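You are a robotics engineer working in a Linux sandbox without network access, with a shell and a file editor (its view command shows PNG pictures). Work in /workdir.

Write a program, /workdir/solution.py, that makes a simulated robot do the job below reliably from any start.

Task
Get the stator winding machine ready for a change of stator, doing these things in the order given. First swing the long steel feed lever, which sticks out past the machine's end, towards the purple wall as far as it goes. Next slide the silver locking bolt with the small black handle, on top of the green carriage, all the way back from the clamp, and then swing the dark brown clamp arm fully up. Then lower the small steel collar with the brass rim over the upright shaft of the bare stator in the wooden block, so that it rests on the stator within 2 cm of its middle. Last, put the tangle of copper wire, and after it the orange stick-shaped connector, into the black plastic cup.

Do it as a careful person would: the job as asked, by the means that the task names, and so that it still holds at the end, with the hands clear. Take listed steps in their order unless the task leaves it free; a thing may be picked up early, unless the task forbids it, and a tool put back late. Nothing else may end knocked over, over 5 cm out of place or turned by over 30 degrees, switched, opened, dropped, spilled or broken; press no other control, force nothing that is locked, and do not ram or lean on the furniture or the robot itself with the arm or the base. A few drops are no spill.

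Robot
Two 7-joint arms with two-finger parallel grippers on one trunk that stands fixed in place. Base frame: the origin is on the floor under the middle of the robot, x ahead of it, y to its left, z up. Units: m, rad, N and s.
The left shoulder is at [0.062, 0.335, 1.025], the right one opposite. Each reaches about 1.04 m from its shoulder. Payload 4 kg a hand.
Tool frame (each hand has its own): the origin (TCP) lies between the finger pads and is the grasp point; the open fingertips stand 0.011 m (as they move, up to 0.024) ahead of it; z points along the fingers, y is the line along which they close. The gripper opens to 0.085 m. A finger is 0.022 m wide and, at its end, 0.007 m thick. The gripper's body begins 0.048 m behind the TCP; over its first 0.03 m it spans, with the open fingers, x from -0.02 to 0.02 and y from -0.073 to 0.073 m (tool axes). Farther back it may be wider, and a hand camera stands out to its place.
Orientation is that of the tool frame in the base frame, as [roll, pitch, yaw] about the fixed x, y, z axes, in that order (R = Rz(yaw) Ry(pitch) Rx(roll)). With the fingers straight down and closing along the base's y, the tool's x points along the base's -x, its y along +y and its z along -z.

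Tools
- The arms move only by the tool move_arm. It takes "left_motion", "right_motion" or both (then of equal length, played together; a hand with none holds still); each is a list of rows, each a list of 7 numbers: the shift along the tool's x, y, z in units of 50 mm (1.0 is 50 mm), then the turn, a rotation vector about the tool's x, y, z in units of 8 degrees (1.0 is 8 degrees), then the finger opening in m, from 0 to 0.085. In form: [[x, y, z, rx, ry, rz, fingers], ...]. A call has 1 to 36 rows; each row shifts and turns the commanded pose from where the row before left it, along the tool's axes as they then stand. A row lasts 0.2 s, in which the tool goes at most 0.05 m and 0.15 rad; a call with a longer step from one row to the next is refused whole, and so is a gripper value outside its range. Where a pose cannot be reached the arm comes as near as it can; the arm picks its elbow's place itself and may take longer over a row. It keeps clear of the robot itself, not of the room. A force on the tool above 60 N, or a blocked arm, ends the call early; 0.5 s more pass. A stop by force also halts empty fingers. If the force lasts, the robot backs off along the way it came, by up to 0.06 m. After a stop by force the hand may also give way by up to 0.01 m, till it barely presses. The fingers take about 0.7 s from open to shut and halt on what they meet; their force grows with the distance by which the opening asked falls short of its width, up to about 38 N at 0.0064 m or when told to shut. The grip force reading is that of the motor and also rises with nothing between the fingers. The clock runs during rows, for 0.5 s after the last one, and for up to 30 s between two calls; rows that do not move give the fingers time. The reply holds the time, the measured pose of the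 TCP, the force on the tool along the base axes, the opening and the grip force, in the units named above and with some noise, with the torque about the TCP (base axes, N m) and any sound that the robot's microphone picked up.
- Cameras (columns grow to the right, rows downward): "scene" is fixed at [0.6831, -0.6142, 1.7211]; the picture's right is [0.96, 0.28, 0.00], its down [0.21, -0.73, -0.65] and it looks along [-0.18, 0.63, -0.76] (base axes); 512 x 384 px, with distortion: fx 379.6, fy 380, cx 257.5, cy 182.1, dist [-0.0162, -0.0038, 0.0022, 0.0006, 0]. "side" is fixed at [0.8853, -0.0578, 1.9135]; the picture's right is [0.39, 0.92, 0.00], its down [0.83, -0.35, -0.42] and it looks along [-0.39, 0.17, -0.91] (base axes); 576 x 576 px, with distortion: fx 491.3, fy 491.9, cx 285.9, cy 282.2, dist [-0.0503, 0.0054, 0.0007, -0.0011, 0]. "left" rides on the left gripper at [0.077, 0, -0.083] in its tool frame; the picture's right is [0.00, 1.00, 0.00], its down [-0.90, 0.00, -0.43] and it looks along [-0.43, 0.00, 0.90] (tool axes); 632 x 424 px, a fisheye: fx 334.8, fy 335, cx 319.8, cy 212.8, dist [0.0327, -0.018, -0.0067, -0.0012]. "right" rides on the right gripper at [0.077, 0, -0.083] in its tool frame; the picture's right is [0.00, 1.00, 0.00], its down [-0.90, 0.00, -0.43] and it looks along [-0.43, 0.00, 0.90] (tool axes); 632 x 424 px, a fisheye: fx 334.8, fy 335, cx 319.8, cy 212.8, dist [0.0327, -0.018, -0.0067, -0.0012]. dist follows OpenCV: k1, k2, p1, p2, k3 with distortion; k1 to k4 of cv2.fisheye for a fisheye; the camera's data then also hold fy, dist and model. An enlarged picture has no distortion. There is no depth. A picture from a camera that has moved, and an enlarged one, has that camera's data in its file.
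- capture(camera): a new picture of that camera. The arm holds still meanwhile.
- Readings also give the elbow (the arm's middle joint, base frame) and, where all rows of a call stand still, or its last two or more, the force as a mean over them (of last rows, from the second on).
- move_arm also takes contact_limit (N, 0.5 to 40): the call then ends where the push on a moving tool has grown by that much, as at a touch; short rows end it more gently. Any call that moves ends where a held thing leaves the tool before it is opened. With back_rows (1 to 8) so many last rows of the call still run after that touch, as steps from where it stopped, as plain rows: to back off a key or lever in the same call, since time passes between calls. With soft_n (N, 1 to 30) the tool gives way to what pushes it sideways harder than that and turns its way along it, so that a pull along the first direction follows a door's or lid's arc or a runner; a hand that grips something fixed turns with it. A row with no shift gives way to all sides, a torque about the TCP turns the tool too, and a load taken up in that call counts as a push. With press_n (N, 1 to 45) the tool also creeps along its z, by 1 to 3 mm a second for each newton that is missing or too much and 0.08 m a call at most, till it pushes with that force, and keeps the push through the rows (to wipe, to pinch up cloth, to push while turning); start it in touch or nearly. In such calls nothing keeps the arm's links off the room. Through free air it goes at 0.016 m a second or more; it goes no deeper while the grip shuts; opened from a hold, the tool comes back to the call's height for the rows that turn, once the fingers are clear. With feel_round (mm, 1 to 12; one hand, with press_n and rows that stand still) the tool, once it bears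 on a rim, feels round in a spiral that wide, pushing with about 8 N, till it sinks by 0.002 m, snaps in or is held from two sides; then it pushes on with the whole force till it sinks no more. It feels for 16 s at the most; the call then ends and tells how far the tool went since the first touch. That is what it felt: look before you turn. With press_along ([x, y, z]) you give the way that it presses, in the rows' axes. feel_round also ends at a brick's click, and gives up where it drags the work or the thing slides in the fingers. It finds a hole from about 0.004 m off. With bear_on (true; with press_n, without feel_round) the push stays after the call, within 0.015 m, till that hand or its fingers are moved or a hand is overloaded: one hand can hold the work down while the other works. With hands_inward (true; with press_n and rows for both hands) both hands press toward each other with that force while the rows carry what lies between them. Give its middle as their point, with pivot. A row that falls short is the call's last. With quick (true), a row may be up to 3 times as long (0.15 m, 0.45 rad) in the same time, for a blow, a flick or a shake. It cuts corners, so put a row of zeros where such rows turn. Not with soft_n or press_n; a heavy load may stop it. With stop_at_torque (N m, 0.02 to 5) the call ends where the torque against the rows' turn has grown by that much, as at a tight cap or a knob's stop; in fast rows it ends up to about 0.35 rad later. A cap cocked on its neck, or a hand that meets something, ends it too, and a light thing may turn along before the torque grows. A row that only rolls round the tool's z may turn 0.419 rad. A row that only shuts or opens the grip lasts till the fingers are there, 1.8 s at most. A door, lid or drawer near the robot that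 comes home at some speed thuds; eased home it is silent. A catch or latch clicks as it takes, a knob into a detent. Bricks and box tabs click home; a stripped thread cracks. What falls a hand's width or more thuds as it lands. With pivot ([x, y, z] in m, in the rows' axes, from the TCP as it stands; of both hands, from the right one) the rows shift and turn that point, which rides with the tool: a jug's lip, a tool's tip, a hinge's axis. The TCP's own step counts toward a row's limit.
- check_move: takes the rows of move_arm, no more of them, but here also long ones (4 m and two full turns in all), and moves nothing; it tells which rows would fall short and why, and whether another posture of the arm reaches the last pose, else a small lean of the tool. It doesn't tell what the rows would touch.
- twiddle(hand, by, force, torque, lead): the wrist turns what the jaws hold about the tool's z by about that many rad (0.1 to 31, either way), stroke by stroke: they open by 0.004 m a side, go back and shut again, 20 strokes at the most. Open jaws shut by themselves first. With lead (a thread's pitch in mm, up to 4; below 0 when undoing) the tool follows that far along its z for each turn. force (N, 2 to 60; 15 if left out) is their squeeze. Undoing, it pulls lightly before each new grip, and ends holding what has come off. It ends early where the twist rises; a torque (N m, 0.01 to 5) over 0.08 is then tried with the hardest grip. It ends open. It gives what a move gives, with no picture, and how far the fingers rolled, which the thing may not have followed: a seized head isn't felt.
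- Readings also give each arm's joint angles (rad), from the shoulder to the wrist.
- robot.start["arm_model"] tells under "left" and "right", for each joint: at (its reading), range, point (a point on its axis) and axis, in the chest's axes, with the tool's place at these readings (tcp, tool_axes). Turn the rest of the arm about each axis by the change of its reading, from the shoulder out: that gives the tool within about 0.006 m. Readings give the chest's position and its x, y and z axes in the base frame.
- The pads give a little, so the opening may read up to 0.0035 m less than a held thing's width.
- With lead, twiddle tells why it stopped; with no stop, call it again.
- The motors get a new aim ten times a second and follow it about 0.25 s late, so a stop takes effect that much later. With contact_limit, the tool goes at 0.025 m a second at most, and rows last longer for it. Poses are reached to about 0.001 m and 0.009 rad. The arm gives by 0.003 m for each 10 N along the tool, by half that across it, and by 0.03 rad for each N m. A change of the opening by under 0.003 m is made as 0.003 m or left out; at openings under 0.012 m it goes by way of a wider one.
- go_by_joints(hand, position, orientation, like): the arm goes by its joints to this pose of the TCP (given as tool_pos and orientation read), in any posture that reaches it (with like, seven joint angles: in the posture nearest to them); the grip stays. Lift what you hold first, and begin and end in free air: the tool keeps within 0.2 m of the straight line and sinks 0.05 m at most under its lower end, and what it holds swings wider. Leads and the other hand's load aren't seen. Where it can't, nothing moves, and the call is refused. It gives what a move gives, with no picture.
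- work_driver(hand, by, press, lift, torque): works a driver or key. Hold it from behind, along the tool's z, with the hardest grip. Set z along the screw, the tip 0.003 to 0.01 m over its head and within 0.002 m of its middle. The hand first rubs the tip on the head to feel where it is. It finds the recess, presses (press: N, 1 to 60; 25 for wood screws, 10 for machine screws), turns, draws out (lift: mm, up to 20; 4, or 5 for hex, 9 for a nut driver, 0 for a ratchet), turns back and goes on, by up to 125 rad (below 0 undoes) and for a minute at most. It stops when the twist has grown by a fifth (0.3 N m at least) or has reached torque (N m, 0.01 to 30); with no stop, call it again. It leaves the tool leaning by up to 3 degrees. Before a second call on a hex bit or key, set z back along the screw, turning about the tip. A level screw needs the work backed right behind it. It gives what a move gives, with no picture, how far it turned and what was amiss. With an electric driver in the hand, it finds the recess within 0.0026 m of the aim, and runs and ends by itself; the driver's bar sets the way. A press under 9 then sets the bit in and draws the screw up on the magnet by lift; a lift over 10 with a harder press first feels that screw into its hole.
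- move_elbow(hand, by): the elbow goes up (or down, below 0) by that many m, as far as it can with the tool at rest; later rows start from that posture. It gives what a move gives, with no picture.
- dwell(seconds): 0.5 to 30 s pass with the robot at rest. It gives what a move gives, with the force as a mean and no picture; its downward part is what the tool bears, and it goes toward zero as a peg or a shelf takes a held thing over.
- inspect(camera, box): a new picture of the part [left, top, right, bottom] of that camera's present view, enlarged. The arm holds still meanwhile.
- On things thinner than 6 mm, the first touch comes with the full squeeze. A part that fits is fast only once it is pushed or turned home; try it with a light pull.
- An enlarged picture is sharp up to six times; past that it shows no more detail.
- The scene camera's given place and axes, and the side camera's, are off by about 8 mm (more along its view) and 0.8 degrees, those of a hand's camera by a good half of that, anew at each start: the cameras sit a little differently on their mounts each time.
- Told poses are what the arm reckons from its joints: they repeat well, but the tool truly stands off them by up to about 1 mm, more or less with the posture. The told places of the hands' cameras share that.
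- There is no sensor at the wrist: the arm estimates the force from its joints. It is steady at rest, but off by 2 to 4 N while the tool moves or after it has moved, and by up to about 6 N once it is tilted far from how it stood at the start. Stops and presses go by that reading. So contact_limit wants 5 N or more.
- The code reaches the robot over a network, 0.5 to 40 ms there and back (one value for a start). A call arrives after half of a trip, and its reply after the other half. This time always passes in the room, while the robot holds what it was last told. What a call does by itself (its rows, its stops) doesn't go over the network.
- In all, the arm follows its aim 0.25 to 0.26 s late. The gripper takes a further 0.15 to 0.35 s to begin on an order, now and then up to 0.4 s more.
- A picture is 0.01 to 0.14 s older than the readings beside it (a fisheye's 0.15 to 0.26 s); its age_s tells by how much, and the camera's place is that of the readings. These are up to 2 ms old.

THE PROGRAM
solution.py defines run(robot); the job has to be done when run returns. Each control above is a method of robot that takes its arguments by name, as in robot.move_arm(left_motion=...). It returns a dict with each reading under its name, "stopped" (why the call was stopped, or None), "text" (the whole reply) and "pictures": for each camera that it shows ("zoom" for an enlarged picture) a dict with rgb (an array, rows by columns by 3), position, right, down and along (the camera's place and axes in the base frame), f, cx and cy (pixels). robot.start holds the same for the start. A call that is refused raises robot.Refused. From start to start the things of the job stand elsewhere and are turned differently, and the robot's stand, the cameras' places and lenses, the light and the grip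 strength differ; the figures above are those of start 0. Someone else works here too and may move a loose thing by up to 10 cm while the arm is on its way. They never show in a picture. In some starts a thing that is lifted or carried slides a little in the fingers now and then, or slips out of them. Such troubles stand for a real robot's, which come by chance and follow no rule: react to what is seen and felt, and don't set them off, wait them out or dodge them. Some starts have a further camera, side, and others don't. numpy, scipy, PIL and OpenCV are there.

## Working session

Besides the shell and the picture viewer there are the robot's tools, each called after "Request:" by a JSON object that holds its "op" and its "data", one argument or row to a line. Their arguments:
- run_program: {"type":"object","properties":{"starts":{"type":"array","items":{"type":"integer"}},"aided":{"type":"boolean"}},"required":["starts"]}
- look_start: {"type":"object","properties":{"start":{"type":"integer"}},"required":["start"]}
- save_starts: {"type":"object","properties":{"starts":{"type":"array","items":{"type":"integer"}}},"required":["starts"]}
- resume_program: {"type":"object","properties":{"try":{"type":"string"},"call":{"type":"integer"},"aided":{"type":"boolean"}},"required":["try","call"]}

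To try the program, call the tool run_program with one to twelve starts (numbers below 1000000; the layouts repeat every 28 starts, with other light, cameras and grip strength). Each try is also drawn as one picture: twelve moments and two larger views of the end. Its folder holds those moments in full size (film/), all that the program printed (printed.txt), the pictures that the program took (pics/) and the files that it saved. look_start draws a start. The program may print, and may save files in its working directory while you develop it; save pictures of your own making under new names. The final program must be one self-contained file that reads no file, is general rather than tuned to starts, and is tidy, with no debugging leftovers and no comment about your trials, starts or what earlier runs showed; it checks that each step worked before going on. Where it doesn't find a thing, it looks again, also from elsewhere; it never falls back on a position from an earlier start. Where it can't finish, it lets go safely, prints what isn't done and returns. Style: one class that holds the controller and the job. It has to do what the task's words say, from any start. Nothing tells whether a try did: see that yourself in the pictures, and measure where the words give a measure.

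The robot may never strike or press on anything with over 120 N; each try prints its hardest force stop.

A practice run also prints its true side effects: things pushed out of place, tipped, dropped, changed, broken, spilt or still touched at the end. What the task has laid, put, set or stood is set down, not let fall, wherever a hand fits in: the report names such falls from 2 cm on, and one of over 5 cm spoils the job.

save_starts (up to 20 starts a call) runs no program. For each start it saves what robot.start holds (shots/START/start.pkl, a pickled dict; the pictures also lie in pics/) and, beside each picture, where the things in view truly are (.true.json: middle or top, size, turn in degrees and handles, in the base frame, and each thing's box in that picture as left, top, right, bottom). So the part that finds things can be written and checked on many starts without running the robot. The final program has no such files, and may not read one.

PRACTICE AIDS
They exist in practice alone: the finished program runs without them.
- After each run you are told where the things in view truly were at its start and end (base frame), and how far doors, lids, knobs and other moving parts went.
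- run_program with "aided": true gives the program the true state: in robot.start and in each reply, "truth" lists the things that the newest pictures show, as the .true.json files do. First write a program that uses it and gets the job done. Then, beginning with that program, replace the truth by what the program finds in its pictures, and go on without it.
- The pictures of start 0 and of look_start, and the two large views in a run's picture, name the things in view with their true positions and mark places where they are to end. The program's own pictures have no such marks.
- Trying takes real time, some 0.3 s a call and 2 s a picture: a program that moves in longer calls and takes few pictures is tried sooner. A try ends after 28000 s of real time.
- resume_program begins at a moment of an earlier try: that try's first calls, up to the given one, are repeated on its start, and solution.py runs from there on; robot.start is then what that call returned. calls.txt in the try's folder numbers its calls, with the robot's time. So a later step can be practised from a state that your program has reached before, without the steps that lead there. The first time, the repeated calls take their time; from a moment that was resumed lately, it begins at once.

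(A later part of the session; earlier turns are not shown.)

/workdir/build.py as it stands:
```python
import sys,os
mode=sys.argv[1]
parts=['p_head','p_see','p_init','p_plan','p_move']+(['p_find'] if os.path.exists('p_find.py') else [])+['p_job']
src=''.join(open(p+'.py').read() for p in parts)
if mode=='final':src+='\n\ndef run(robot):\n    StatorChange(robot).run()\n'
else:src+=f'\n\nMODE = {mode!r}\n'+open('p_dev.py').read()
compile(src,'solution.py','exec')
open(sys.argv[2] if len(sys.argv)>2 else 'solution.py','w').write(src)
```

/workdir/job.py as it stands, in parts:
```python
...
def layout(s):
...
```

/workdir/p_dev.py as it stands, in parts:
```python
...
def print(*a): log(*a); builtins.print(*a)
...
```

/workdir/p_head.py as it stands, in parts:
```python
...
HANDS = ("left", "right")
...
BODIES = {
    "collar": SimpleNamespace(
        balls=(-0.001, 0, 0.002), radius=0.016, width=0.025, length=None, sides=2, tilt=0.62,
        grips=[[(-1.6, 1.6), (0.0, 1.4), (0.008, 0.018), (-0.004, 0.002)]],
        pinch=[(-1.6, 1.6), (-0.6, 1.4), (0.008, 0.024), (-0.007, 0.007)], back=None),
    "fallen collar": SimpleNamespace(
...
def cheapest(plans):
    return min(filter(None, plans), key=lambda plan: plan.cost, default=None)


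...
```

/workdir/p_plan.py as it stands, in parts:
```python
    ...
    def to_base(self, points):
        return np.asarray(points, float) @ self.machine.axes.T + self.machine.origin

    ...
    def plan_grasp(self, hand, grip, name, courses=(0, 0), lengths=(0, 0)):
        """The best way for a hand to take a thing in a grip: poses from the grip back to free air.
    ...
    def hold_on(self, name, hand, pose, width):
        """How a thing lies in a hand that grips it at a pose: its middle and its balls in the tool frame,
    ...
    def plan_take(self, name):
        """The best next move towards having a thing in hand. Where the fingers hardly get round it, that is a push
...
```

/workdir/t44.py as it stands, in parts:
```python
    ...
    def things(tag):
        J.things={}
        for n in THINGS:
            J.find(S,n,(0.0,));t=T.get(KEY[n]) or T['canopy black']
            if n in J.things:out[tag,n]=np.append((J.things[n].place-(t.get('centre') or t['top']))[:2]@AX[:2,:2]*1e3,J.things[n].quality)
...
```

```bash
cd /workdir && python3 build.py final && python3 lint.py | grep -v ^kw; awk 'length>120{print FILENAME": "FNR}' solution.py; diff good3/solution.py solution.py
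```

```text
unused def __init__
85c85
< # the number of sides from which they are gripped; the hand's best tilt; and the bounds of a grip that lifts
---
> # the number of sides from which they are gripped; the hand's best tilt; and the bounds of the grips that lift
92c92
<         grip=[(-1.6, 1.6), (0.0, 1.4), (0.008, 0.018), (-0.004, 0.002)],
---
>         grips=[[(-1.6, 1.6), (0.0, 1.4), (0.008, 0.018), (-0.004, 0.002)]],
95,96c95,98
<         balls=(0.003, 0.009, 0.012), radius=0.015, width=0.034, length=0.02, sides=1, tilt=-0.4,
<         grip=[(-0.1, 0.1), (-0.8, 0.15), (0.002, 0.006), (0.02, 0.023)],
---
>         balls=(0.003, 0.009, 0.012), radius=0.015, width=0.034, length=0.034, sides=1, tilt=-0.4,
>         grips=[[(-0.1, 0.1), (-0.8, 0.15), (0.002, 0.006), (0.02, 0.023)],
>                [(1.4, 1.75), (-0.8, 1.1), (0.014, 0.017), (0.011, 0.014)],
>                [(-1.75, -1.4), (-0.8, 1.1), (0.014, 0.017), (0.011, 0.014)]],
100c102
<         grip=[(-0.4, 0.4), (-0.4, 1.4), (0.0015, 0.004), (-0.004, 0.004)],
---
>         grips=[[(-0.4, 0.4), (-0.4, 1.4), (0.0015, 0.004), (-0.004, 0.004)]],
104c106
<         grip=[(-0.25, 0.25), (-0.4, 1.45), (0.0015, 0.004), (-0.024, 0.024)],
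---
>         grips=[[(-0.25, 0.25), (-0.4, 1.45), (0.0015, 0.004), (-0.024, 0.024)]],
854,855c856,857
<     def plan_grasp(self, hand, name, courses=(0, 0), lengths=(0, 0)):
<         """The best way for a hand to take a thing: poses from the grip back to free air.
---
>     def plan_grasp(self, hand, grip, name, courses=(0, 0), lengths=(0, 0)):
>         """The best way for a hand to take a thing in a grip: poses from the grip back to free air.
858c860
<         leeway, best_ahead = np.ptp(body.grip[2:], axis=1), np.clip(0, *body.grip[3])
---
>         leeway, best_ahead = np.ptp(grip[2:], axis=1), np.clip(0, *grip[3])
866c868
<                      + 0.004 * (floor - body.grip[2][0]) / leeway[0] + 0.04 * length + oddness
---
>                      + 0.004 * (floor - grip[2][0]) / leeway[0] + 0.04 * length + oddness
871,872c873,874
<         plan = self.choose(hand, build, [courses, lengths, (0, 1), *body.grip, PLAY_BOUNDS, *RETREAT_BOUNDS],
<                            name, shut=body.width)
---
>         plan = self.choose(hand, build, [courses, lengths, (0, 1), *grip, PLAY_BOUNDS, *RETREAT_BOUNDS],
>                            name, shut=BODIES[name].width)
959c961
<         and the tool's axes with which it is the right way up."""
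---
>         and the tool's axes with which it is the right way up. A grip by its ends levels a fallen collar."""
962c964,966
<         righting = turn(FALLEN_TILT * (thing.kind == "fallen collar") * axes[:, 1])
---
>         quarters = np.round((thing.heading - bearing(axes[:, 1])) / (np.pi / 2))
>         tilt = (thing.kind == "fallen collar") * (FALLEN_TILT if quarters % 2 else np.pi / 2)
>         righting = turn(tilt * level(bearing(axes[:, 1]) + (quarters - 1) * np.pi / 2))
968c972,974
<         plans, kind = [plan for plan in (self.plan_grasp(hand, name) for hand in HANDS) if plan], self.things[name].kind
---
>         kind = self.things[name].kind
>         choices = list(itertools.product(HANDS, BODIES[kind].grips))
>         plans = list(filter(None, (self.plan_grasp(*choice, name) for choice in choices)))
974c980
<             grasps = [cheapest(self.plan_grasp(hand, name, courses, (0.01, 0.11)) for hand in HANDS)
---
>             grasps = [cheapest(self.plan_grasp(*choice, name, courses, (0.01, 0.11)) for choice in choices)
1020,1021c1026,1027
<         """The best way to lay the held thing in the cup or, if it is the collar, to stand it where it first stood:
<         poses from where it is let go to free air."""
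---
>         """The best way to lay the held thing in the cup or, if it is the collar, to let it rock upright near
>         where it first stood: poses from where it is let go, up along the pads, to free air."""
1023c1029,1030
<             floor, leeway, rock = self.first_seen["collar"] * [1, 1, 0] + BED_HEIGHT * UP, 0.03, 0.7
---
>             floor = self.first_seen["collar"] * [1, 1, 0] + BED_HEIGHT * UP
>             bounds = [(-4, 4), (-0.8, 0.8), (-0.7, 0.7), (-0.06, 0.06), (-0.06, 0.06), (0.002, 0.002)]
1025,1027c1032,1035
<             filling = WIRE_SIZE[2] * (held.name == "connector")
<             floor, leeway, rock = self.things["cup"].place + (CUP_FLOOR + filling) * UP, 0.012, 1.1
<         balls, across = np.vstack([held.balls, hand_balls(held.width + 0.01)[:12]]), held.axes[:, 1]
---
>             floor = self.things["cup"].place + (CUP_FLOOR + WIRE_SIZE[2] * (held.name == "connector")) * UP
>             bounds = [(-4, 4), (-1.1, 1.1), (-0.3, 0.3), (-0.012, 0.012), (-0.012, 0.012), (0.002, 0.02)]
>         balls = np.vstack([held.balls, hand_balls(held.width + 0.01)[:12]])
>         across = held.axes[:, 1 if abs(held.axes[2, 1]) < 0.7 else 0]
1033,1037c1041,1052
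<             middle = axes @ held.balls[1, :3]
<             places = floor + np.column_stack([x - middle[:, 0], y - middle[:, 1], over - lowest])
<             costs = 0.2 * (over + middle[:, 2] - lowest - held.balls[1, 3]) + 0.06 * np.hypot(x, y)
<             return (shifted(pose_of(places, axes)[:, None], np.outer([0, 0.02, 0.045, 0.07], UP)),
<                     costs + 0.001 * (np.abs(roll) + np.abs(pitch)), np.full(len(yaw), held.width + 0.01))
---
>             middle, spots = axes @ held.balls[1, :3], floor + np.column_stack([x, y, over])
>             poses = pose_of(spots - np.column_stack([middle[:, :2], lowest]), axes)
>             costs = (0.2 * (over + middle[:, 2] - lowest - held.balls[1, 3]) + 0.06 * np.hypot(x, y)
>                      + 0.001 * (np.abs(roll) + np.abs(pitch)))
>             if held.name == "collar":
>                 lean = axes @ held.axes[2]
>                 upright = spots - 0.021 * lean * [1, 1, 0]
>                 room = np.minimum(self.free_space(upright, ("collar",), 1.0), self.edge_margin(upright) - 0.035)
>                 costs += 2 * want(room, RIM_RADIUS + 0.003) + 0.02 * want(lean[:, 2], 0.82) + want(lean[:, 2], 0.71)
>             upward = unit(UP - axes[:, 2:, 1] * axes[..., 1])[:, None]
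>             ways = shifted(poses[:, None], np.array([[0], [0.02], [0.045], [0.07]]) * upward)
>             return ways, costs, np.full(len(yaw), held.width + 0.01)
1039,1040c1054
<         return self.choose(held.hand, build, [(-4, 4), (-rock, rock), (-0.3, 0.3), (-leeway, leeway), (-leeway, leeway),
<                                               (0.002, 0.02)], held.name, held.balls)
---
>         return self.choose(held.hand, build, bounds, held.name, held.balls)
1340c1354
<         and a small thing is then looked at closely."""
---
>         and a small thing is then looked at closely. If it was near the cup, it may have shifted that."""
1348a1363,1364
>                 if name in BODIES and np.linalg.norm(self.whereabouts("cup").place - spot) < 0.12:
>                     self.find(views, "cup", (0.0,))
1622c1638
<             self.held.way = np.vstack([shifted(plan.way[0], -0.02 * UP), plan.way])
---
>             self.held.way = np.vstack([shifted(plan.way[0], -0.01 * UP), plan.way[1:]])
```

```bash
cd /workdir && grep "find cup" runs/066_start151/log.txt | cut -c1-90; cat > t75.py <<'E'
from job import *
import sys,time
np.set_printoptions(suppress=True,precision=3)
for s in map(int,sys.argv[1:]):
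  J=layout(s);J.first_seen={n:t.place for n,t in J.things.items()};out=[];t=time.time()
  for n in ('collar','wire','connector'):
    p=J.plan_take(n);d=None
    if p and p.act=='lift':d=(J.plan_seat if n=='collar' else J.plan_drop)(J.hold_on(n,p.hand,p.way[0],BODIES[n].width))
    out.append(f"{n} {p.act} c{p.cost*1e3:.0f} "+(f"d{d.cost*1e3:.0f} g{d.gap*1e3:.1f} {d.numbers[1:3]}" if d else '') if p else n+' NONE')
    if n=='collar':
      J.things[n].place=J.to_base([0.225,0.21,0.015]);q=cheapest(J.plan_grasp(h,BODIES[n].grips[0],n) for h in HANDS);out.append(f"stood: {q and round(q.cost*1e3)}")
    J.things.pop(n)
  print(s,' | '.join(out),round(time.time()-t),flush=True)
E
export OMP_NUM_THREADS=1; (timeout 100 python3 t75.py 151 20 3 > /tmp/a.txt 2>&1 & timeout 100 python3 t75.py 22 25 0 > /tmp/b.txt 2>&1; wait); cat /tmp/a.txt /tmp/b.txt; mkdir -p good4; cp p_head.py p_see.py p_init.py p_plan.py p_move.py p_find.py p_job.py solution.py good4/; md5sum solution.py
```

```text
* find cup True <c[0.5977 0.1273 0.85  ] h0 q1.85>  
* find cup True <c[0.5885 0.126  0.85  ] h0 q1.83>  
151 collar lift c5 d0 g7.0 [] | stood: 9 | wire slide c11  | connector lift c5 d1 g7.0 [-0.009 -0.02 ] 19
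20 collar lift c2 d0 g7.0 [] | stood: 2 | wire lift c6 d1 g7.0 [-0.06 -0.08] | connector lift c4 d1 g7.0 [ 0.026 -0.027] 12
3 collar lift c0 d0 g7.0 [] | stood: 2 | wire lift c1 d0 g7.0 [ 0.001 -0.064] | connector lift c5 d1 g7.0 [ 0.001 -0.034] 11
22 collar lift c5 d0 g7.0 [] | stood: 7 | wire slide c10  | connector lift c5 d2 g7.0 [-0.059 -0.246] 19
25 collar lift c3 d0 g7.0 [] | stood: 2 | wire lift c5 d0 g7.0 [-0.006 -0.059] | connector lift c5 d1 g7.0 [-0.015 -0.028] 13
0 collar lift c3 d0 g7.0 [] | stood: 2 | wire lift c2 d0 g7.0 [ 0.    -0.001] | connector lift c4 d1 g7.0 [-0.004 -0.113] 11
51e9cecf10bc8692a2b889908fed21c3  solution.py
```

Request:
{"op": "run_program", "data": {
  "starts": [160,161,162,163,164,165,166,167,168,169,170,171]
}}

```text
start 160: the program ran to its end; ended at 338 s after 166 calls; force stops 0; side effects: none; picture: runs/067_start160/film.png
truly, at the start (base frame, m): feed lever middle [0.6, -0.107, 0.932], turned to 56.0 degrees (shut 0.0, open 56.0); clamp locking bolt middle [0.876, 0.23, 1.04], slid to 0.055 (shut 0.0, open 0.055); shaft clamp middle [0.914, 0.279, 1.025], turned to -0.0 degrees (shut 0.0, open 115.0); shaft spacer collar middle [0.673, 0.084, 0.865], turned 56.0 degrees; bare stator middle [0.542, 0.033, 0.981], turned -45.0 degrees; copper wire wad middle [0.718, 0.245, 0.855], turned -16.0 degrees; canopy black top [0.63, 0.157, 0.854], turned -45.0 degrees; orange lead connector middle [0.609, -0.096, 0.856], turned -45.0 degrees; wooden stator stand middle [0.542, 0.033, 0.9], turned 45.0 degrees
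truly, at the end (base frame, m): feed lever middle [0.673, -0.193, 0.932], turned to -0.0 degrees (shut 0.0, open 56.0); clamp locking bolt middle [0.788, 0.142, 1.04], slid to 0.0 (shut 0.0, open 0.055); shaft clamp middle [0.828, 0.193, 1.045], turned to 115.0 degrees (shut 0.0, open 115.0); shaft spacer collar middle [0.542, 0.033, 0.993], turned 112.0 degrees; bare stator middle [0.542, 0.033, 0.981], turned -45.0 degrees; copper wire wad middle [0.63, 0.159, 0.859], turned -67.0 degrees; canopy black top [0.63, 0.157, 0.854], turned -45.0 degrees; orange lead connector middle [0.636, 0.152, 0.871], turned 127.0 degrees
truly, parts that move: feed lever turns from 0 (shut) to 56 (open) degrees: 56 at the start, -0 to 56 on the way, -0 at the end; clamp locking bolt slides from 0 (shut) to 55 (open) mm: 55 at the start, -0 to 55 on the way, 0 at the end; shaft clamp turns from 0 (shut) to 115 (open) degrees: -0 at the start, -0 to 115 on the way, 115 at the end; stator slide slides from 0 (shut) to 70 (open) mm: 70 at the start, -0 to 70 on the way, -0 at the end; winding flyer turns from 0 (shut) to 360 (open) degrees: 0 at the start, 0 to 0 on the way, 0 at the end

start 161: the program ran to its end; ended at 380 s after 177 calls; force stops 0; side effects: none; picture: runs/067_start161/film.png
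truly, at the start (base frame, m): feed lever middle [0.529, -0.178, 0.932], turned to 56.0 degrees (shut 0.0, open 56.0); clamp locking bolt middle [0.806, 0.159, 1.04], slid to 0.055 (shut 0.0, open 0.055); shaft clamp middle [0.843, 0.208, 1.025], turned to -0.0 degrees (shut 0.0, open 115.0); shaft spacer collar middle [0.645, 0.079, 0.865], turned -45.0 degrees; bare stator middle [0.493, -0.016, 0.981], turned -45.0 degrees; copper wire wad middle [0.641, 0.165, 0.855], turned -100.0 degrees; canopy black top [0.581, 0.107, 0.854], turned -45.0 degrees; orange lead connector middle [0.538, -0.167, 0.856], turned -45.0 degrees; wooden stator stand middle [0.493, -0.016, 0.9], turned 45.0 degrees; fan canopy middle [0.581, 0.107, 0.87], turned -45.0 degrees
truly, at the end (base frame, m): feed lever middle [0.603, -0.264, 0.932], turned to -0.0 degrees (shut 0.0, open 56.0); clamp locking bolt middle [0.717, 0.071, 1.04], slid to 0.0 (shut 0.0, open 0.055); shaft clamp middle [0.758, 0.122, 1.045], turned to 115.0 degrees (shut 0.0, open 115.0); shaft spacer collar middle [0.493, -0.016, 0.993], turned 50.0 degrees; bare stator middle [0.493, -0.016, 0.981], turned -45.0 degrees; copper wire wad middle [0.583, 0.106, 0.859], turned 174.0 degrees; canopy black top [0.581, 0.108, 0.854], turned -45.0 degrees; orange lead connector middle [0.58, 0.108, 0.871], turned -138.0 degrees
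truly, parts that move: feed lever turns from 0 (shut) to 56 (open) degrees: 56 at the start, -0 to 56 on the way, -0 at the end; clamp locking bolt slides from 0 (shut) to 55 (open) mm: 55 at the start, -0 to 55 on the way, 0 at the end; shaft clamp turns from 0 (shut) to 115 (open) degrees: -0 at the start, -0 to 115 on the way, 115 at the end; stator slide slides from 0 (shut) to 70 (open) mm: 70 at the start, -0 to 70 on the way, -0 at the end; winding flyer turns from 0 (shut) to 360 (open) degrees: 0 at the start, 0 to 0 on the way, 0 at the end

start 162: the program ran to its end; ended at 411 s after 206 calls; force stops 0; side effects: none; picture: runs/067_start162/film.png
truly, at the start (base frame, m): feed lever middle [0.565, -0.142, 0.932], turned to 56.0 degrees (shut 0.0, open 56.0); clamp locking bolt middle [0.841, 0.195, 1.04], slid to 0.055 (shut 0.0, open 0.055); shaft clamp middle [0.879, 0.243, 1.025], turned to -0.0 degrees (shut 0.0, open 115.0); shaft spacer collar middle [0.698, 0.132, 0.865], turned -45.0 degrees; bare stator middle [0.546, 0.037, 0.981], turned -45.0 degrees; copper wire wad middle [0.687, 0.249, 0.855], turned -45.0 degrees; canopy black top [0.634, 0.161, 0.854], turned -45.0 degrees; orange lead connector middle [0.573, -0.132, 0.856], turned -45.0 degrees; wooden stator stand middle [0.546, 0.037, 0.9], turned 45.0 degrees; fan canopy middle [0.634, 0.161, 0.87], turned -45.0 degrees
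truly, at the end (base frame, m): feed lever middle [0.638, -0.229, 0.932], turned to -0.0 degrees (shut 0.0, open 56.0); clamp locking bolt middle [0.753, 0.106, 1.04], slid to 0.0 (shut 0.0, open 0.055); shaft clamp middle [0.793, 0.157, 1.045], turned to 115.0 degrees (shut 0.0, open 115.0); shaft spacer collar middle [0.546, 0.037, 0.993], turned -54.0 degrees; bare stator middle [0.546, 0.037, 0.981], turned -45.0 degrees; copper wire wad middle [0.633, 0.161, 0.859], turned -23.0 degrees; canopy black top [0.635, 0.161, 0.854], turned -45.0 degrees; orange lead connector middle [0.632, 0.169, 0.871], turned -45.0 degrees
truly, parts that move: feed lever turns from 0 (shut) to 56 (open) degrees: 56 at the start, -0 to 56 on the way, -0 at the end; clamp locking bolt slides from 0 (shut) to 55 (open) mm: 55 at the start, -0 to 55 on the way, 0 at the end; shaft clamp turns from 0 (shut) to 115 (open) degrees: -0 at the start, -0 to 115 on the way, 115 at the end; stator slide slides from 0 (shut) to 70 (open) mm: 70 at the start, -0 to 70 on the way, -0 at the end; winding flyer turns from 0 (shut) to 360 (open) degrees: 0 at the start, 0 to 0 on the way, 0 at the end; green inch button slides from 0 (shut) to 4 (open) mm: -0 at the start, -0 to -0 on the way, -0 at the end

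start 163: the program ran to its end; ended at 368 s after 176 calls; force stops 0; side effects: none; picture: runs/067_start163/film.png
truly, at the start (base frame, m): feed lever middle [0.6, -0.178, 0.932], turned to 56.0 degrees (shut 0.0, open 56.0); clamp locking bolt middle [0.876, 0.159, 1.04], slid to 0.055 (shut 0.0, open 0.055); shaft clamp middle [0.914, 0.208, 1.025], turned to -0.0 degrees (shut 0.0, open 115.0); shaft spacer collar middle [0.725, 0.089, 0.865], turned -45.0 degrees; bare stator middle [0.573, -0.006, 0.981], turned -45.0 degrees; copper wire wad middle [0.715, 0.206, 0.855], turned -45.0 degrees; canopy black top [0.662, 0.117, 0.854], turned -45.0 degrees; orange lead connector middle [0.609, -0.167, 0.856], turned -45.0 degrees; wooden stator stand middle [0.573, -0.006, 0.9], turned 45.0 degrees; fan canopy middle [0.662, 0.117, 0.87], turned -45.0 degrees
truly, at the end (base frame, m): feed lever middle [0.673, -0.264, 0.932], turned to -0.0 degrees (shut 0.0, open 56.0); clamp locking bolt middle [0.788, 0.071, 1.04], slid to 0.0 (shut 0.0, open 0.055); shaft clamp middle [0.828, 0.122, 1.045], turned to 115.0 degrees (shut 0.0, open 115.0); shaft spacer collar middle [0.574, -0.006, 0.993], turned -56.0 degrees; bare stator middle [0.573, -0.006, 0.981], turned -45.0 degrees; copper wire wad middle [0.664, 0.135, 0.859], turned -32.0 degrees; canopy black top [0.662, 0.117, 0.854], turned -45.0 degrees; orange lead connector middle [0.661, 0.114, 0.863], turned 97.0 degrees
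truly, parts that move: feed lever turns from 0 (shut) to 56 (open) degrees: 56 at the start, -0 to 56 on the way, -0 at the end; clamp locking bolt slides from 0 (shut) to 55 (open) mm: 55 at the start, -0 to 55 on the way, 0 at the end; shaft clamp turns from 0 (shut) to 115 (open) degrees: -0 at the start, -0 to 115 on the way, 115 at the end; stator slide slides from 0 (shut) to 70 (open) mm: 70 at the start, -0 to 70 on the way, -0 at the end; winding flyer turns from 0 (shut) to 360 (open) degrees: 0 at the start, 0 to 0 on the way, 0 at the end

start 164: the program ran to its end; ended at 342 s after 169 calls; force stops 0; side effects: none; picture: runs/067_start164/film.png
truly, at the start (base frame, m): feed lever middle [0.6, -0.107, 0.932], turned to 56.0 degrees (shut 0.0, open 56.0); clamp locking bolt middle [0.876, 0.23, 1.04], slid to 0.055 (shut 0.0, open 0.055); shaft clamp middle [0.914, 0.278, 1.025], turned to -0.0 degrees (shut 0.0, open 115.0); shaft spacer collar middle [0.684, 0.089, 0.865], turned 36.0 degrees; bare stator middle [0.536, 0.027, 0.981], turned -45.0 degrees; copper wire wad middle [0.711, 0.233, 0.855], turned 47.0 degrees; canopy black top [0.624, 0.151, 0.854], turned -45.0 degrees; orange lead connector middle [0.609, -0.097, 0.856], turned -45.0 degrees; wooden stator stand middle [0.536, 0.027, 0.9], turned 45.0 degrees
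truly, at the end (base frame, m): feed lever middle [0.673, -0.193, 0.932], turned to -0.0 degrees (shut 0.0, open 56.0); clamp locking bolt middle [0.788, 0.142, 1.04], slid to 0.0 (shut 0.0, open 0.055); shaft clamp middle [0.828, 0.193, 1.045], turned to 115.0 degrees (shut 0.0, open 115.0); shaft spacer collar middle [0.536, 0.027, 0.993], turned 56.0 degrees; bare stator middle [0.536, 0.027, 0.981], turned -45.0 degrees; copper wire wad middle [0.624, 0.15, 0.859], turned -18.0 degrees; canopy black top [0.624, 0.151, 0.854], turned -45.0 degrees; orange lead connector middle [0.625, 0.157, 0.871], turned -60.0 degrees
truly, parts that move: feed lever turns from 0 (shut) to 56 (open) degrees: 56 at the start, -0 to 56 on the way, -0 at the end; clamp locking bolt slides from 0 (shut) to 55 (open) mm: 55 at the start, -0 to 55 on the way, 0 at the end; shaft clamp turns from 0 (shut) to 115 (open) degrees: -0 at the start, -0 to 115 on the way, 115 at the end; stator slide slides from 0 (shut) to 70 (open) mm: 70 at the start, -0 to 70 on the way, -0 at the end; winding flyer turns from 0 (shut) to 360 (open) degrees: 0 at the start, 0 to 0 on the way, 0 at the end

start 165: the program ran to its end; ended at 372 s after 184 calls; force stops 0; side effects: none; picture: runs/067_start165/film.png
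truly, at the start (base frame, m): feed lever middle [0.565, -0.142, 0.932], turned to 56.0 degrees (shut 0.0, open 56.0); clamp locking bolt middle [0.841, 0.195, 1.04], slid to 0.055 (shut 0.0, open 0.055); shaft clamp middle [0.879, 0.243, 1.025], turned to -0.0 degrees (shut 0.0, open 115.0); shaft spacer collar middle [0.659, 0.112, 0.865], turned -45.0 degrees; bare stator middle [0.507, 0.016, 0.981], turned -45.0 degrees; copper wire wad middle [0.655, 0.196, 0.855], turned -18.0 degrees; canopy black top [0.595, 0.14, 0.854], turned -45.0 degrees; orange lead connector middle [0.573, -0.132, 0.856], turned -45.0 degrees; wooden stator stand middle [0.507, 0.016, 0.9], turned 45.0 degrees; fan canopy middle [0.595, 0.14, 0.87], turned -45.0 degrees
truly, at the end (base frame, m): feed lever middle [0.638, -0.228, 0.932], turned to -0.0 degrees (shut 0.0, open 56.0); clamp locking bolt middle [0.752, 0.107, 1.04], slid to 0.0 (shut 0.0, open 0.055); shaft clamp middle [0.793, 0.158, 1.045], turned to 115.0 degrees (shut 0.0, open 115.0); shaft spacer collar middle [0.507, 0.017, 0.993], turned -57.0 degrees; bare stator middle [0.507, 0.016, 0.981], turned -45.0 degrees; copper wire wad middle [0.599, 0.144, 0.859], turned 71.0 degrees; canopy black top [0.596, 0.14, 0.854], turned -45.0 degrees; orange lead connector middle [0.601, 0.134, 0.871], turned 108.0 degrees
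truly, parts that move: feed lever turns from 0 (shut) to 56 (open) degrees: 56 at the start, -0 to 56 on the way, -0 at the end; clamp locking bolt slides from 0 (shut) to 55 (open) mm: 55 at the start, -0 to 55 on the way, 0 at the end; shaft clamp turns from 0 (shut) to 115 (open) degrees: -0 at the start, -0 to 115 on the way, 115 at the end; stator slide slides from 0 (shut) to 70 (open) mm: 70 at the start, -0 to 70 on the way, -0 at the end; winding flyer turns from 0 (shut) to 360 (open) degrees: 0 at the start, 0 to 0 on the way, 0 at the end

start 166: the program ran to its end; ended at 363 s after 178 calls; force stops 0; side effects: none; picture: runs/067_start166/film.png
truly, at the start (base frame, m): feed lever middle [0.529, -0.107, 0.932], turned to 56.0 degrees (shut 0.0, open 56.0); clamp locking bolt middle [0.806, 0.23, 1.04], slid to 0.055 (shut 0.0, open 0.055); shaft clamp middle [0.843, 0.278, 1.025], turned to -0.0 degrees (shut 0.0, open 115.0); shaft spacer collar middle [0.631, 0.107, 0.865], turned -122.0 degrees; bare stator middle [0.468, 0.03, 0.981], turned -45.0 degrees; copper wire wad middle [0.585, 0.235, 0.855], turned 155.0 degrees; canopy black top [0.556, 0.153, 0.854], turned -45.0 degrees; orange lead connector middle [0.538, -0.097, 0.856], turned -45.0 degrees; wooden stator stand middle [0.468, 0.03, 0.9], turned 45.0 degrees; fan canopy middle [0.556, 0.153, 0.87], turned -45.0 degrees; spanner middle [0.691, 0.217, 0.854], turned 45.0 degrees
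truly, at the end (base frame, m): feed lever middle [0.603, -0.193, 0.932], turned to -0.0 degrees (shut 0.0, open 56.0); clamp locking bolt middle [0.717, 0.142, 1.04], slid to 0.0 (shut 0.0, open 0.055); shaft clamp middle [0.758, 0.193, 1.045], turned to 115.0 degrees (shut 0.0, open 115.0); shaft spacer collar middle [0.468, 0.03, 0.993], turned -147.0 degrees; bare stator middle [0.468, 0.03, 0.981], turned -45.0 degrees; copper wire wad middle [0.558, 0.152, 0.859], turned 160.0 degrees; canopy black top [0.556, 0.153, 0.854], turned -45.0 degrees; orange lead connector middle [0.556, 0.154, 0.871], turned -60.0 degrees
truly, parts that move: feed lever turns from 0 (shut) to 56 (open) degrees: 56 at the start, -0 to 56 on the way, -0 at the end; clamp locking bolt slides from 0 (shut) to 55 (open) mm: 55 at the start, -0 to 55 on the way, 0 at the end; shaft clamp turns from 0 (shut) to 115 (open) degrees: -0 at the start, -0 to 115 on the way, 115 at the end; stator slide slides from 0 (shut) to 70 (open) mm: 70 at the start, -0 to 70 on the way, -0 at the end; winding flyer turns from 0 (shut) to 360 (open) degrees: 0 at the start, 0 to 0 on the way, 0 at the end

start 167: the program ran to its end; ended at 416 s after 210 calls; force stops 0; side effects: none; picture: runs/067_start167/film.png
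truly, at the start (base frame, m): feed lever middle [0.6, -0.107, 0.932], turned to 56.0 degrees (shut 0.0, open 56.0); clamp locking bolt middle [0.876, 0.23, 1.04], slid to 0.055 (shut 0.0, open 0.055); shaft clamp middle [0.914, 0.278, 1.025], turned to -0.0 degrees (shut 0.0, open 115.0); shaft spacer collar middle [0.725, 0.159, 0.865], turned -45.0 degrees; bare stator middle [0.573, 0.064, 0.981], turned -45.0 degrees; copper wire wad middle [0.701, 0.275, 0.855], turned 69.0 degrees; canopy black top [0.661, 0.187, 0.854], turned -45.0 degrees; orange lead connector middle [0.609, -0.097, 0.856], turned -45.0 degrees; wooden stator stand middle [0.573, 0.064, 0.9], turned 45.0 degrees
truly, at the end (base frame, m): feed lever middle [0.673, -0.193, 0.932], turned to -0.0 degrees (shut 0.0, open 56.0); clamp locking bolt middle [0.788, 0.142, 1.04], slid to 0.0 (shut 0.0, open 0.055); shaft clamp middle [0.828, 0.193, 1.045], turned to 115.0 degrees (shut 0.0, open 115.0); shaft spacer collar middle [0.573, 0.063, 0.993], turned -50.0 degrees; bare stator middle [0.573, 0.064, 0.981], turned -45.0 degrees; copper wire wad middle [0.661, 0.187, 0.859], turned 91.0 degrees; canopy black top [0.661, 0.187, 0.854], turned -45.0 degrees; orange lead connector middle [0.662, 0.186, 0.871], turned -107.0 degrees
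truly, parts that move: feed lever turns from 0 (shut) to 56 (open) degrees: 56 at the start, -0 to 56 on the way, -0 at the end; clamp locking bolt slides from 0 (shut) to 55 (open) mm: 55 at the start, -0 to 55 on the way, 0 at the end; shaft clamp turns from 0 (shut) to 115 (open) degrees: -0 at the start, -0 to 115 on the way, 115 at the end; stator slide slides from 0 (shut) to 70 (open) mm: 70 at the start, -0 to 70 on the way, -0 at the end; winding flyer turns from 0 (shut) to 360 (open) degrees: 0 at the start, 0 to 0 on the way, 0 at the end; green inch button slides from 0 (shut) to 4 (open) mm: -0 at the start, -0 to -0 on the way, -0 at the end

start 168: the program ran to its end; ended at 364 s after 187 calls; force stops 0; side effects: none; picture: runs/067_start168/film.png
truly, at the start (base frame, m): feed lever middle [0.565, -0.142, 0.932], turned to 56.0 degrees (shut 0.0, open 56.0); clamp locking bolt middle [0.841, 0.195, 1.04], slid to 0.055 (shut 0.0, open 0.055); shaft clamp middle [0.879, 0.243, 1.025], turned to -0.0 degrees (shut 0.0, open 115.0); shaft spacer collar middle [0.658, 0.092, 0.865], turned -45.0 degrees; bare stator middle [0.506, -0.003, 0.981], turned -45.0 degrees; copper wire wad middle [0.646, 0.177, 0.855], turned -175.0 degrees; canopy black top [0.594, 0.12, 0.854], turned -45.0 degrees; orange lead connector middle [0.573, -0.132, 0.856], turned -45.0 degrees; wooden stator stand middle [0.506, -0.003, 0.9], turned 45.0 degrees; fan canopy middle [0.594, 0.12, 0.87], turned -45.0 degrees
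truly, at the end (base frame, m): feed lever middle [0.638, -0.228, 0.932], turned to -0.0 degrees (shut 0.0, open 56.0); clamp locking bolt middle [0.752, 0.107, 1.04], slid to 0.0 (shut 0.0, open 0.055); shaft clamp middle [0.793, 0.158, 1.045], turned to 115.0 degrees (shut 0.0, open 115.0); shaft spacer collar middle [0.506, -0.003, 0.993], turned -59.0 degrees; bare stator middle [0.506, -0.003, 0.981], turned -45.0 degrees; copper wire wad middle [0.594, 0.12, 0.859], turned 143.0 degrees; canopy black top [0.594, 0.12, 0.854], turned -45.0 degrees; orange lead connector middle [0.593, 0.123, 0.871], turned -60.0 degrees
truly, parts that move: feed lever turns from 0 (shut) to 56 (open) degrees: 56 at the start, -0 to 56 on the way, -0 at the end; clamp locking bolt slides from 0 (shut) to 55 (open) mm: 55 at the start, -0 to 55 on the way, 0 at the end; shaft clamp turns from 0 (shut) to 115 (open) degrees: -0 at the start, -0 to 115 on the way, 115 at the end; stator slide slides from 0 (shut) to 70 (open) mm: 70 at the start, -0 to 70 on the way, -0 at the end; winding flyer turns from 0 (shut) to 360 (open) degrees: 0 at the start, 0 to 0 on the way, 0 at the end

start 169: the program ran to its end; ended at 410 s after 205 calls; force stops 0; side effects: none; picture: runs/067_start169/film.png
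truly, at the start (base frame, m): feed lever middle [0.6, -0.107, 0.932], turned to 56.0 degrees (shut 0.0, open 56.0); clamp locking bolt middle [0.876, 0.23, 1.04], slid to 0.055 (shut 0.0, open 0.055); shaft clamp middle [0.914, 0.279, 1.025], turned to -0.0 degrees (shut 0.0, open 115.0); shaft spacer collar middle [0.72, 0.121, 0.865], turned -45.0 degrees; bare stator middle [0.569, 0.026, 0.981], turned -45.0 degrees; copper wire wad middle [0.711, 0.262, 0.855], turned -62.0 degrees; canopy black top [0.624, 0.171, 0.854], turned -49.0 degrees; orange lead connector middle [0.609, -0.096, 0.856], turned -45.0 degrees; wooden stator stand middle [0.569, 0.026, 0.9], turned 45.0 degrees
truly, at the end (base frame, m): feed lever middle [0.673, -0.193, 0.932], turned to -0.0 degrees (shut 0.0, open 56.0); clamp locking bolt middle [0.788, 0.142, 1.04], slid to 0.0 (shut 0.0, open 0.055); shaft clamp middle [0.828, 0.193, 1.045], turned to 115.0 degrees (shut 0.0, open 115.0); shaft spacer collar middle [0.568, 0.026, 0.993], turned 12.0 degrees; bare stator middle [0.569, 0.026, 0.981], turned -45.0 degrees; copper wire wad middle [0.627, 0.17, 0.859], turned 34.0 degrees; canopy black top [0.624, 0.171, 0.854], turned -49.0 degrees; orange lead connector middle [0.624, 0.17, 0.871], turned -48.0 degrees
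truly, parts that move: feed lever turns from 0 (shut) to 56 (open) degrees: 56 at the start, -0 to 56 on the way, -0 at the end; clamp locking bolt slides from 0 (shut) to 55 (open) mm: 55 at the start, -0 to 55 on the way, 0 at the end; shaft clamp turns from 0 (shut) to 115 (open) degrees: -0 at the start, -0 to 115 on the way, 115 at the end; stator slide slides from 0 (shut) to 70 (open) mm: 70 at the start, -0 to 70 on the way, -0 at the end; winding flyer turns from 0 (shut) to 360 (open) degrees: 0 at the start, 0 to 0 on the way, 0 at the end

start 170: the program ran to its end; ended at 440 s after 219 calls; force stops 0; side effects: none; picture: runs/067_start170/film.png
truly, at the start (base frame, m): feed lever middle [0.6, -0.178, 0.932], turned to 56.0 degrees (shut 0.0, open 56.0); clamp locking bolt middle [0.876, 0.159, 1.04], slid to 0.055 (shut 0.0, open 0.055); shaft clamp middle [0.914, 0.208, 1.025], turned to -0.0 degrees (shut 0.0, open 115.0); shaft spacer collar middle [0.733, 0.096, 0.865], turned -45.0 degrees; bare stator middle [0.581, 0.001, 0.981], turned -45.0 degrees; copper wire wad middle [0.722, 0.213, 0.855], turned -45.0 degrees; canopy black top [0.669, 0.124, 0.854], turned -45.0 degrees; orange lead connector middle [0.609, -0.167, 0.856], turned -45.0 degrees; wooden stator stand middle [0.581, 0.001, 0.9], turned 45.0 degrees
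truly, at the end (base frame, m): feed lever middle [0.673, -0.264, 0.932], turned to -0.0 degrees (shut 0.0, open 56.0); clamp locking bolt middle [0.788, 0.071, 1.04], slid to 0.0 (shut 0.0, open 0.055); shaft clamp middle [0.828, 0.122, 1.045], turned to 115.0 degrees (shut 0.0, open 115.0); shaft spacer collar middle [0.581, 0.001, 0.993], turned -55.0 degrees; bare stator middle [0.581, 0.001, 0.981], turned -45.0 degrees; copper wire wad middle [0.669, 0.126, 0.859], turned -24.0 degrees; canopy black top [0.669, 0.124, 0.854], turned -45.0 degrees; orange lead connector middle [0.67, 0.122, 0.871], turned -44.0 degrees
truly, parts that move: feed lever turns from 0 (shut) to 56 (open) degrees: 56 at the start, -0 to 56 on the way, -0 at the end; clamp locking bolt slides from 0 (shut) to 55 (open) mm: 55 at the start, -0 to 55 on the way, 0 at the end; shaft clamp turns from 0 (shut) to 115 (open) degrees: -0 at the start, -0 to 115 on the way, 115 at the end; stator slide slides from 0 (shut) to 70 (open) mm: 70 at the start, -0 to 70 on the way, -0 at the end; winding flyer turns from 0 (shut) to 360 (open) degrees: 0 at the start, 0 to 0 on the way, 0 at the end; green inch button slides from 0 (shut) to 4 (open) mm: -0 at the start, -0 to -0 on the way, -0 at the end

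start 171: the program ran to its end; ended at 408 s after 202 calls; force stops 0; side effects: none; picture: runs/067_start171/film.png
truly, at the start (base frame, m): feed lever middle [0.529, -0.178, 0.932], turned to 56.0 degrees (shut 0.0, open 56.0); clamp locking bolt middle [0.806, 0.159, 1.04], slid to 0.055 (shut 0.0, open 0.055); shaft clamp middle [0.843, 0.208, 1.025], turned to -0.0 degrees (shut 0.0, open 115.0); shaft spacer collar middle [0.641, 0.04, 0.865], turned -61.0 degrees; bare stator middle [0.497, -0.012, 0.981], turned -45.0 degrees; copper wire wad middle [0.639, 0.2, 0.855], turned -45.0 degrees; canopy black top [0.585, 0.112, 0.854], turned -45.0 degrees; orange lead connector middle [0.538, -0.167, 0.856], turned -45.0 degrees; wooden stator stand middle [0.497, -0.012, 0.9], turned 45.0 degrees; fan canopy middle [0.585, 0.112, 0.87], turned -45.0 degrees
truly, at the end (base frame, m): feed lever middle [0.603, -0.264, 0.932], turned to -0.0 degrees (shut 0.0, open 56.0); clamp locking bolt middle [0.717, 0.071, 1.04], slid to 0.0 (shut 0.0, open 0.055); shaft clamp middle [0.758, 0.122, 1.045], turned to 115.0 degrees (shut 0.0, open 115.0); shaft spacer collar middle [0.497, -0.012, 0.993], turned -71.0 degrees; bare stator middle [0.497, -0.012, 0.981], turned -45.0 degrees; copper wire wad middle [0.584, 0.11, 0.859], turned 59.0 degrees; canopy black top [0.586, 0.112, 0.854], turned -45.0 degrees; orange lead connector middle [0.592, 0.101, 0.871], turned 105.0 degrees
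truly, parts that move: feed lever turns from 0 (shut) to 56 (open) degrees: 56 at the start, -0 to 56 on the way, -0 at the end; clamp locking bolt slides from 0 (shut) to 55 (open) mm: 55 at the start, -0 to 55 on the way, 0 at the end; shaft clamp turns from 0 (shut) to 115 (open) degrees: -0 at the start, -0 to 115 on the way, 115 at the end; stator slide slides from 0 (shut) to 70 (open) mm: 70 at the start, -0 to 70 on the way, -0 at the end; winding flyer turns from 0 (shut) to 360 (open) degrees: 0 at the start, 0 to 0 on the way, 0 at the end; green inch button slides from 0 (shut) to 4 (open) mm: -0 at the start, -0 to -0 on the way, -0 at the end
```

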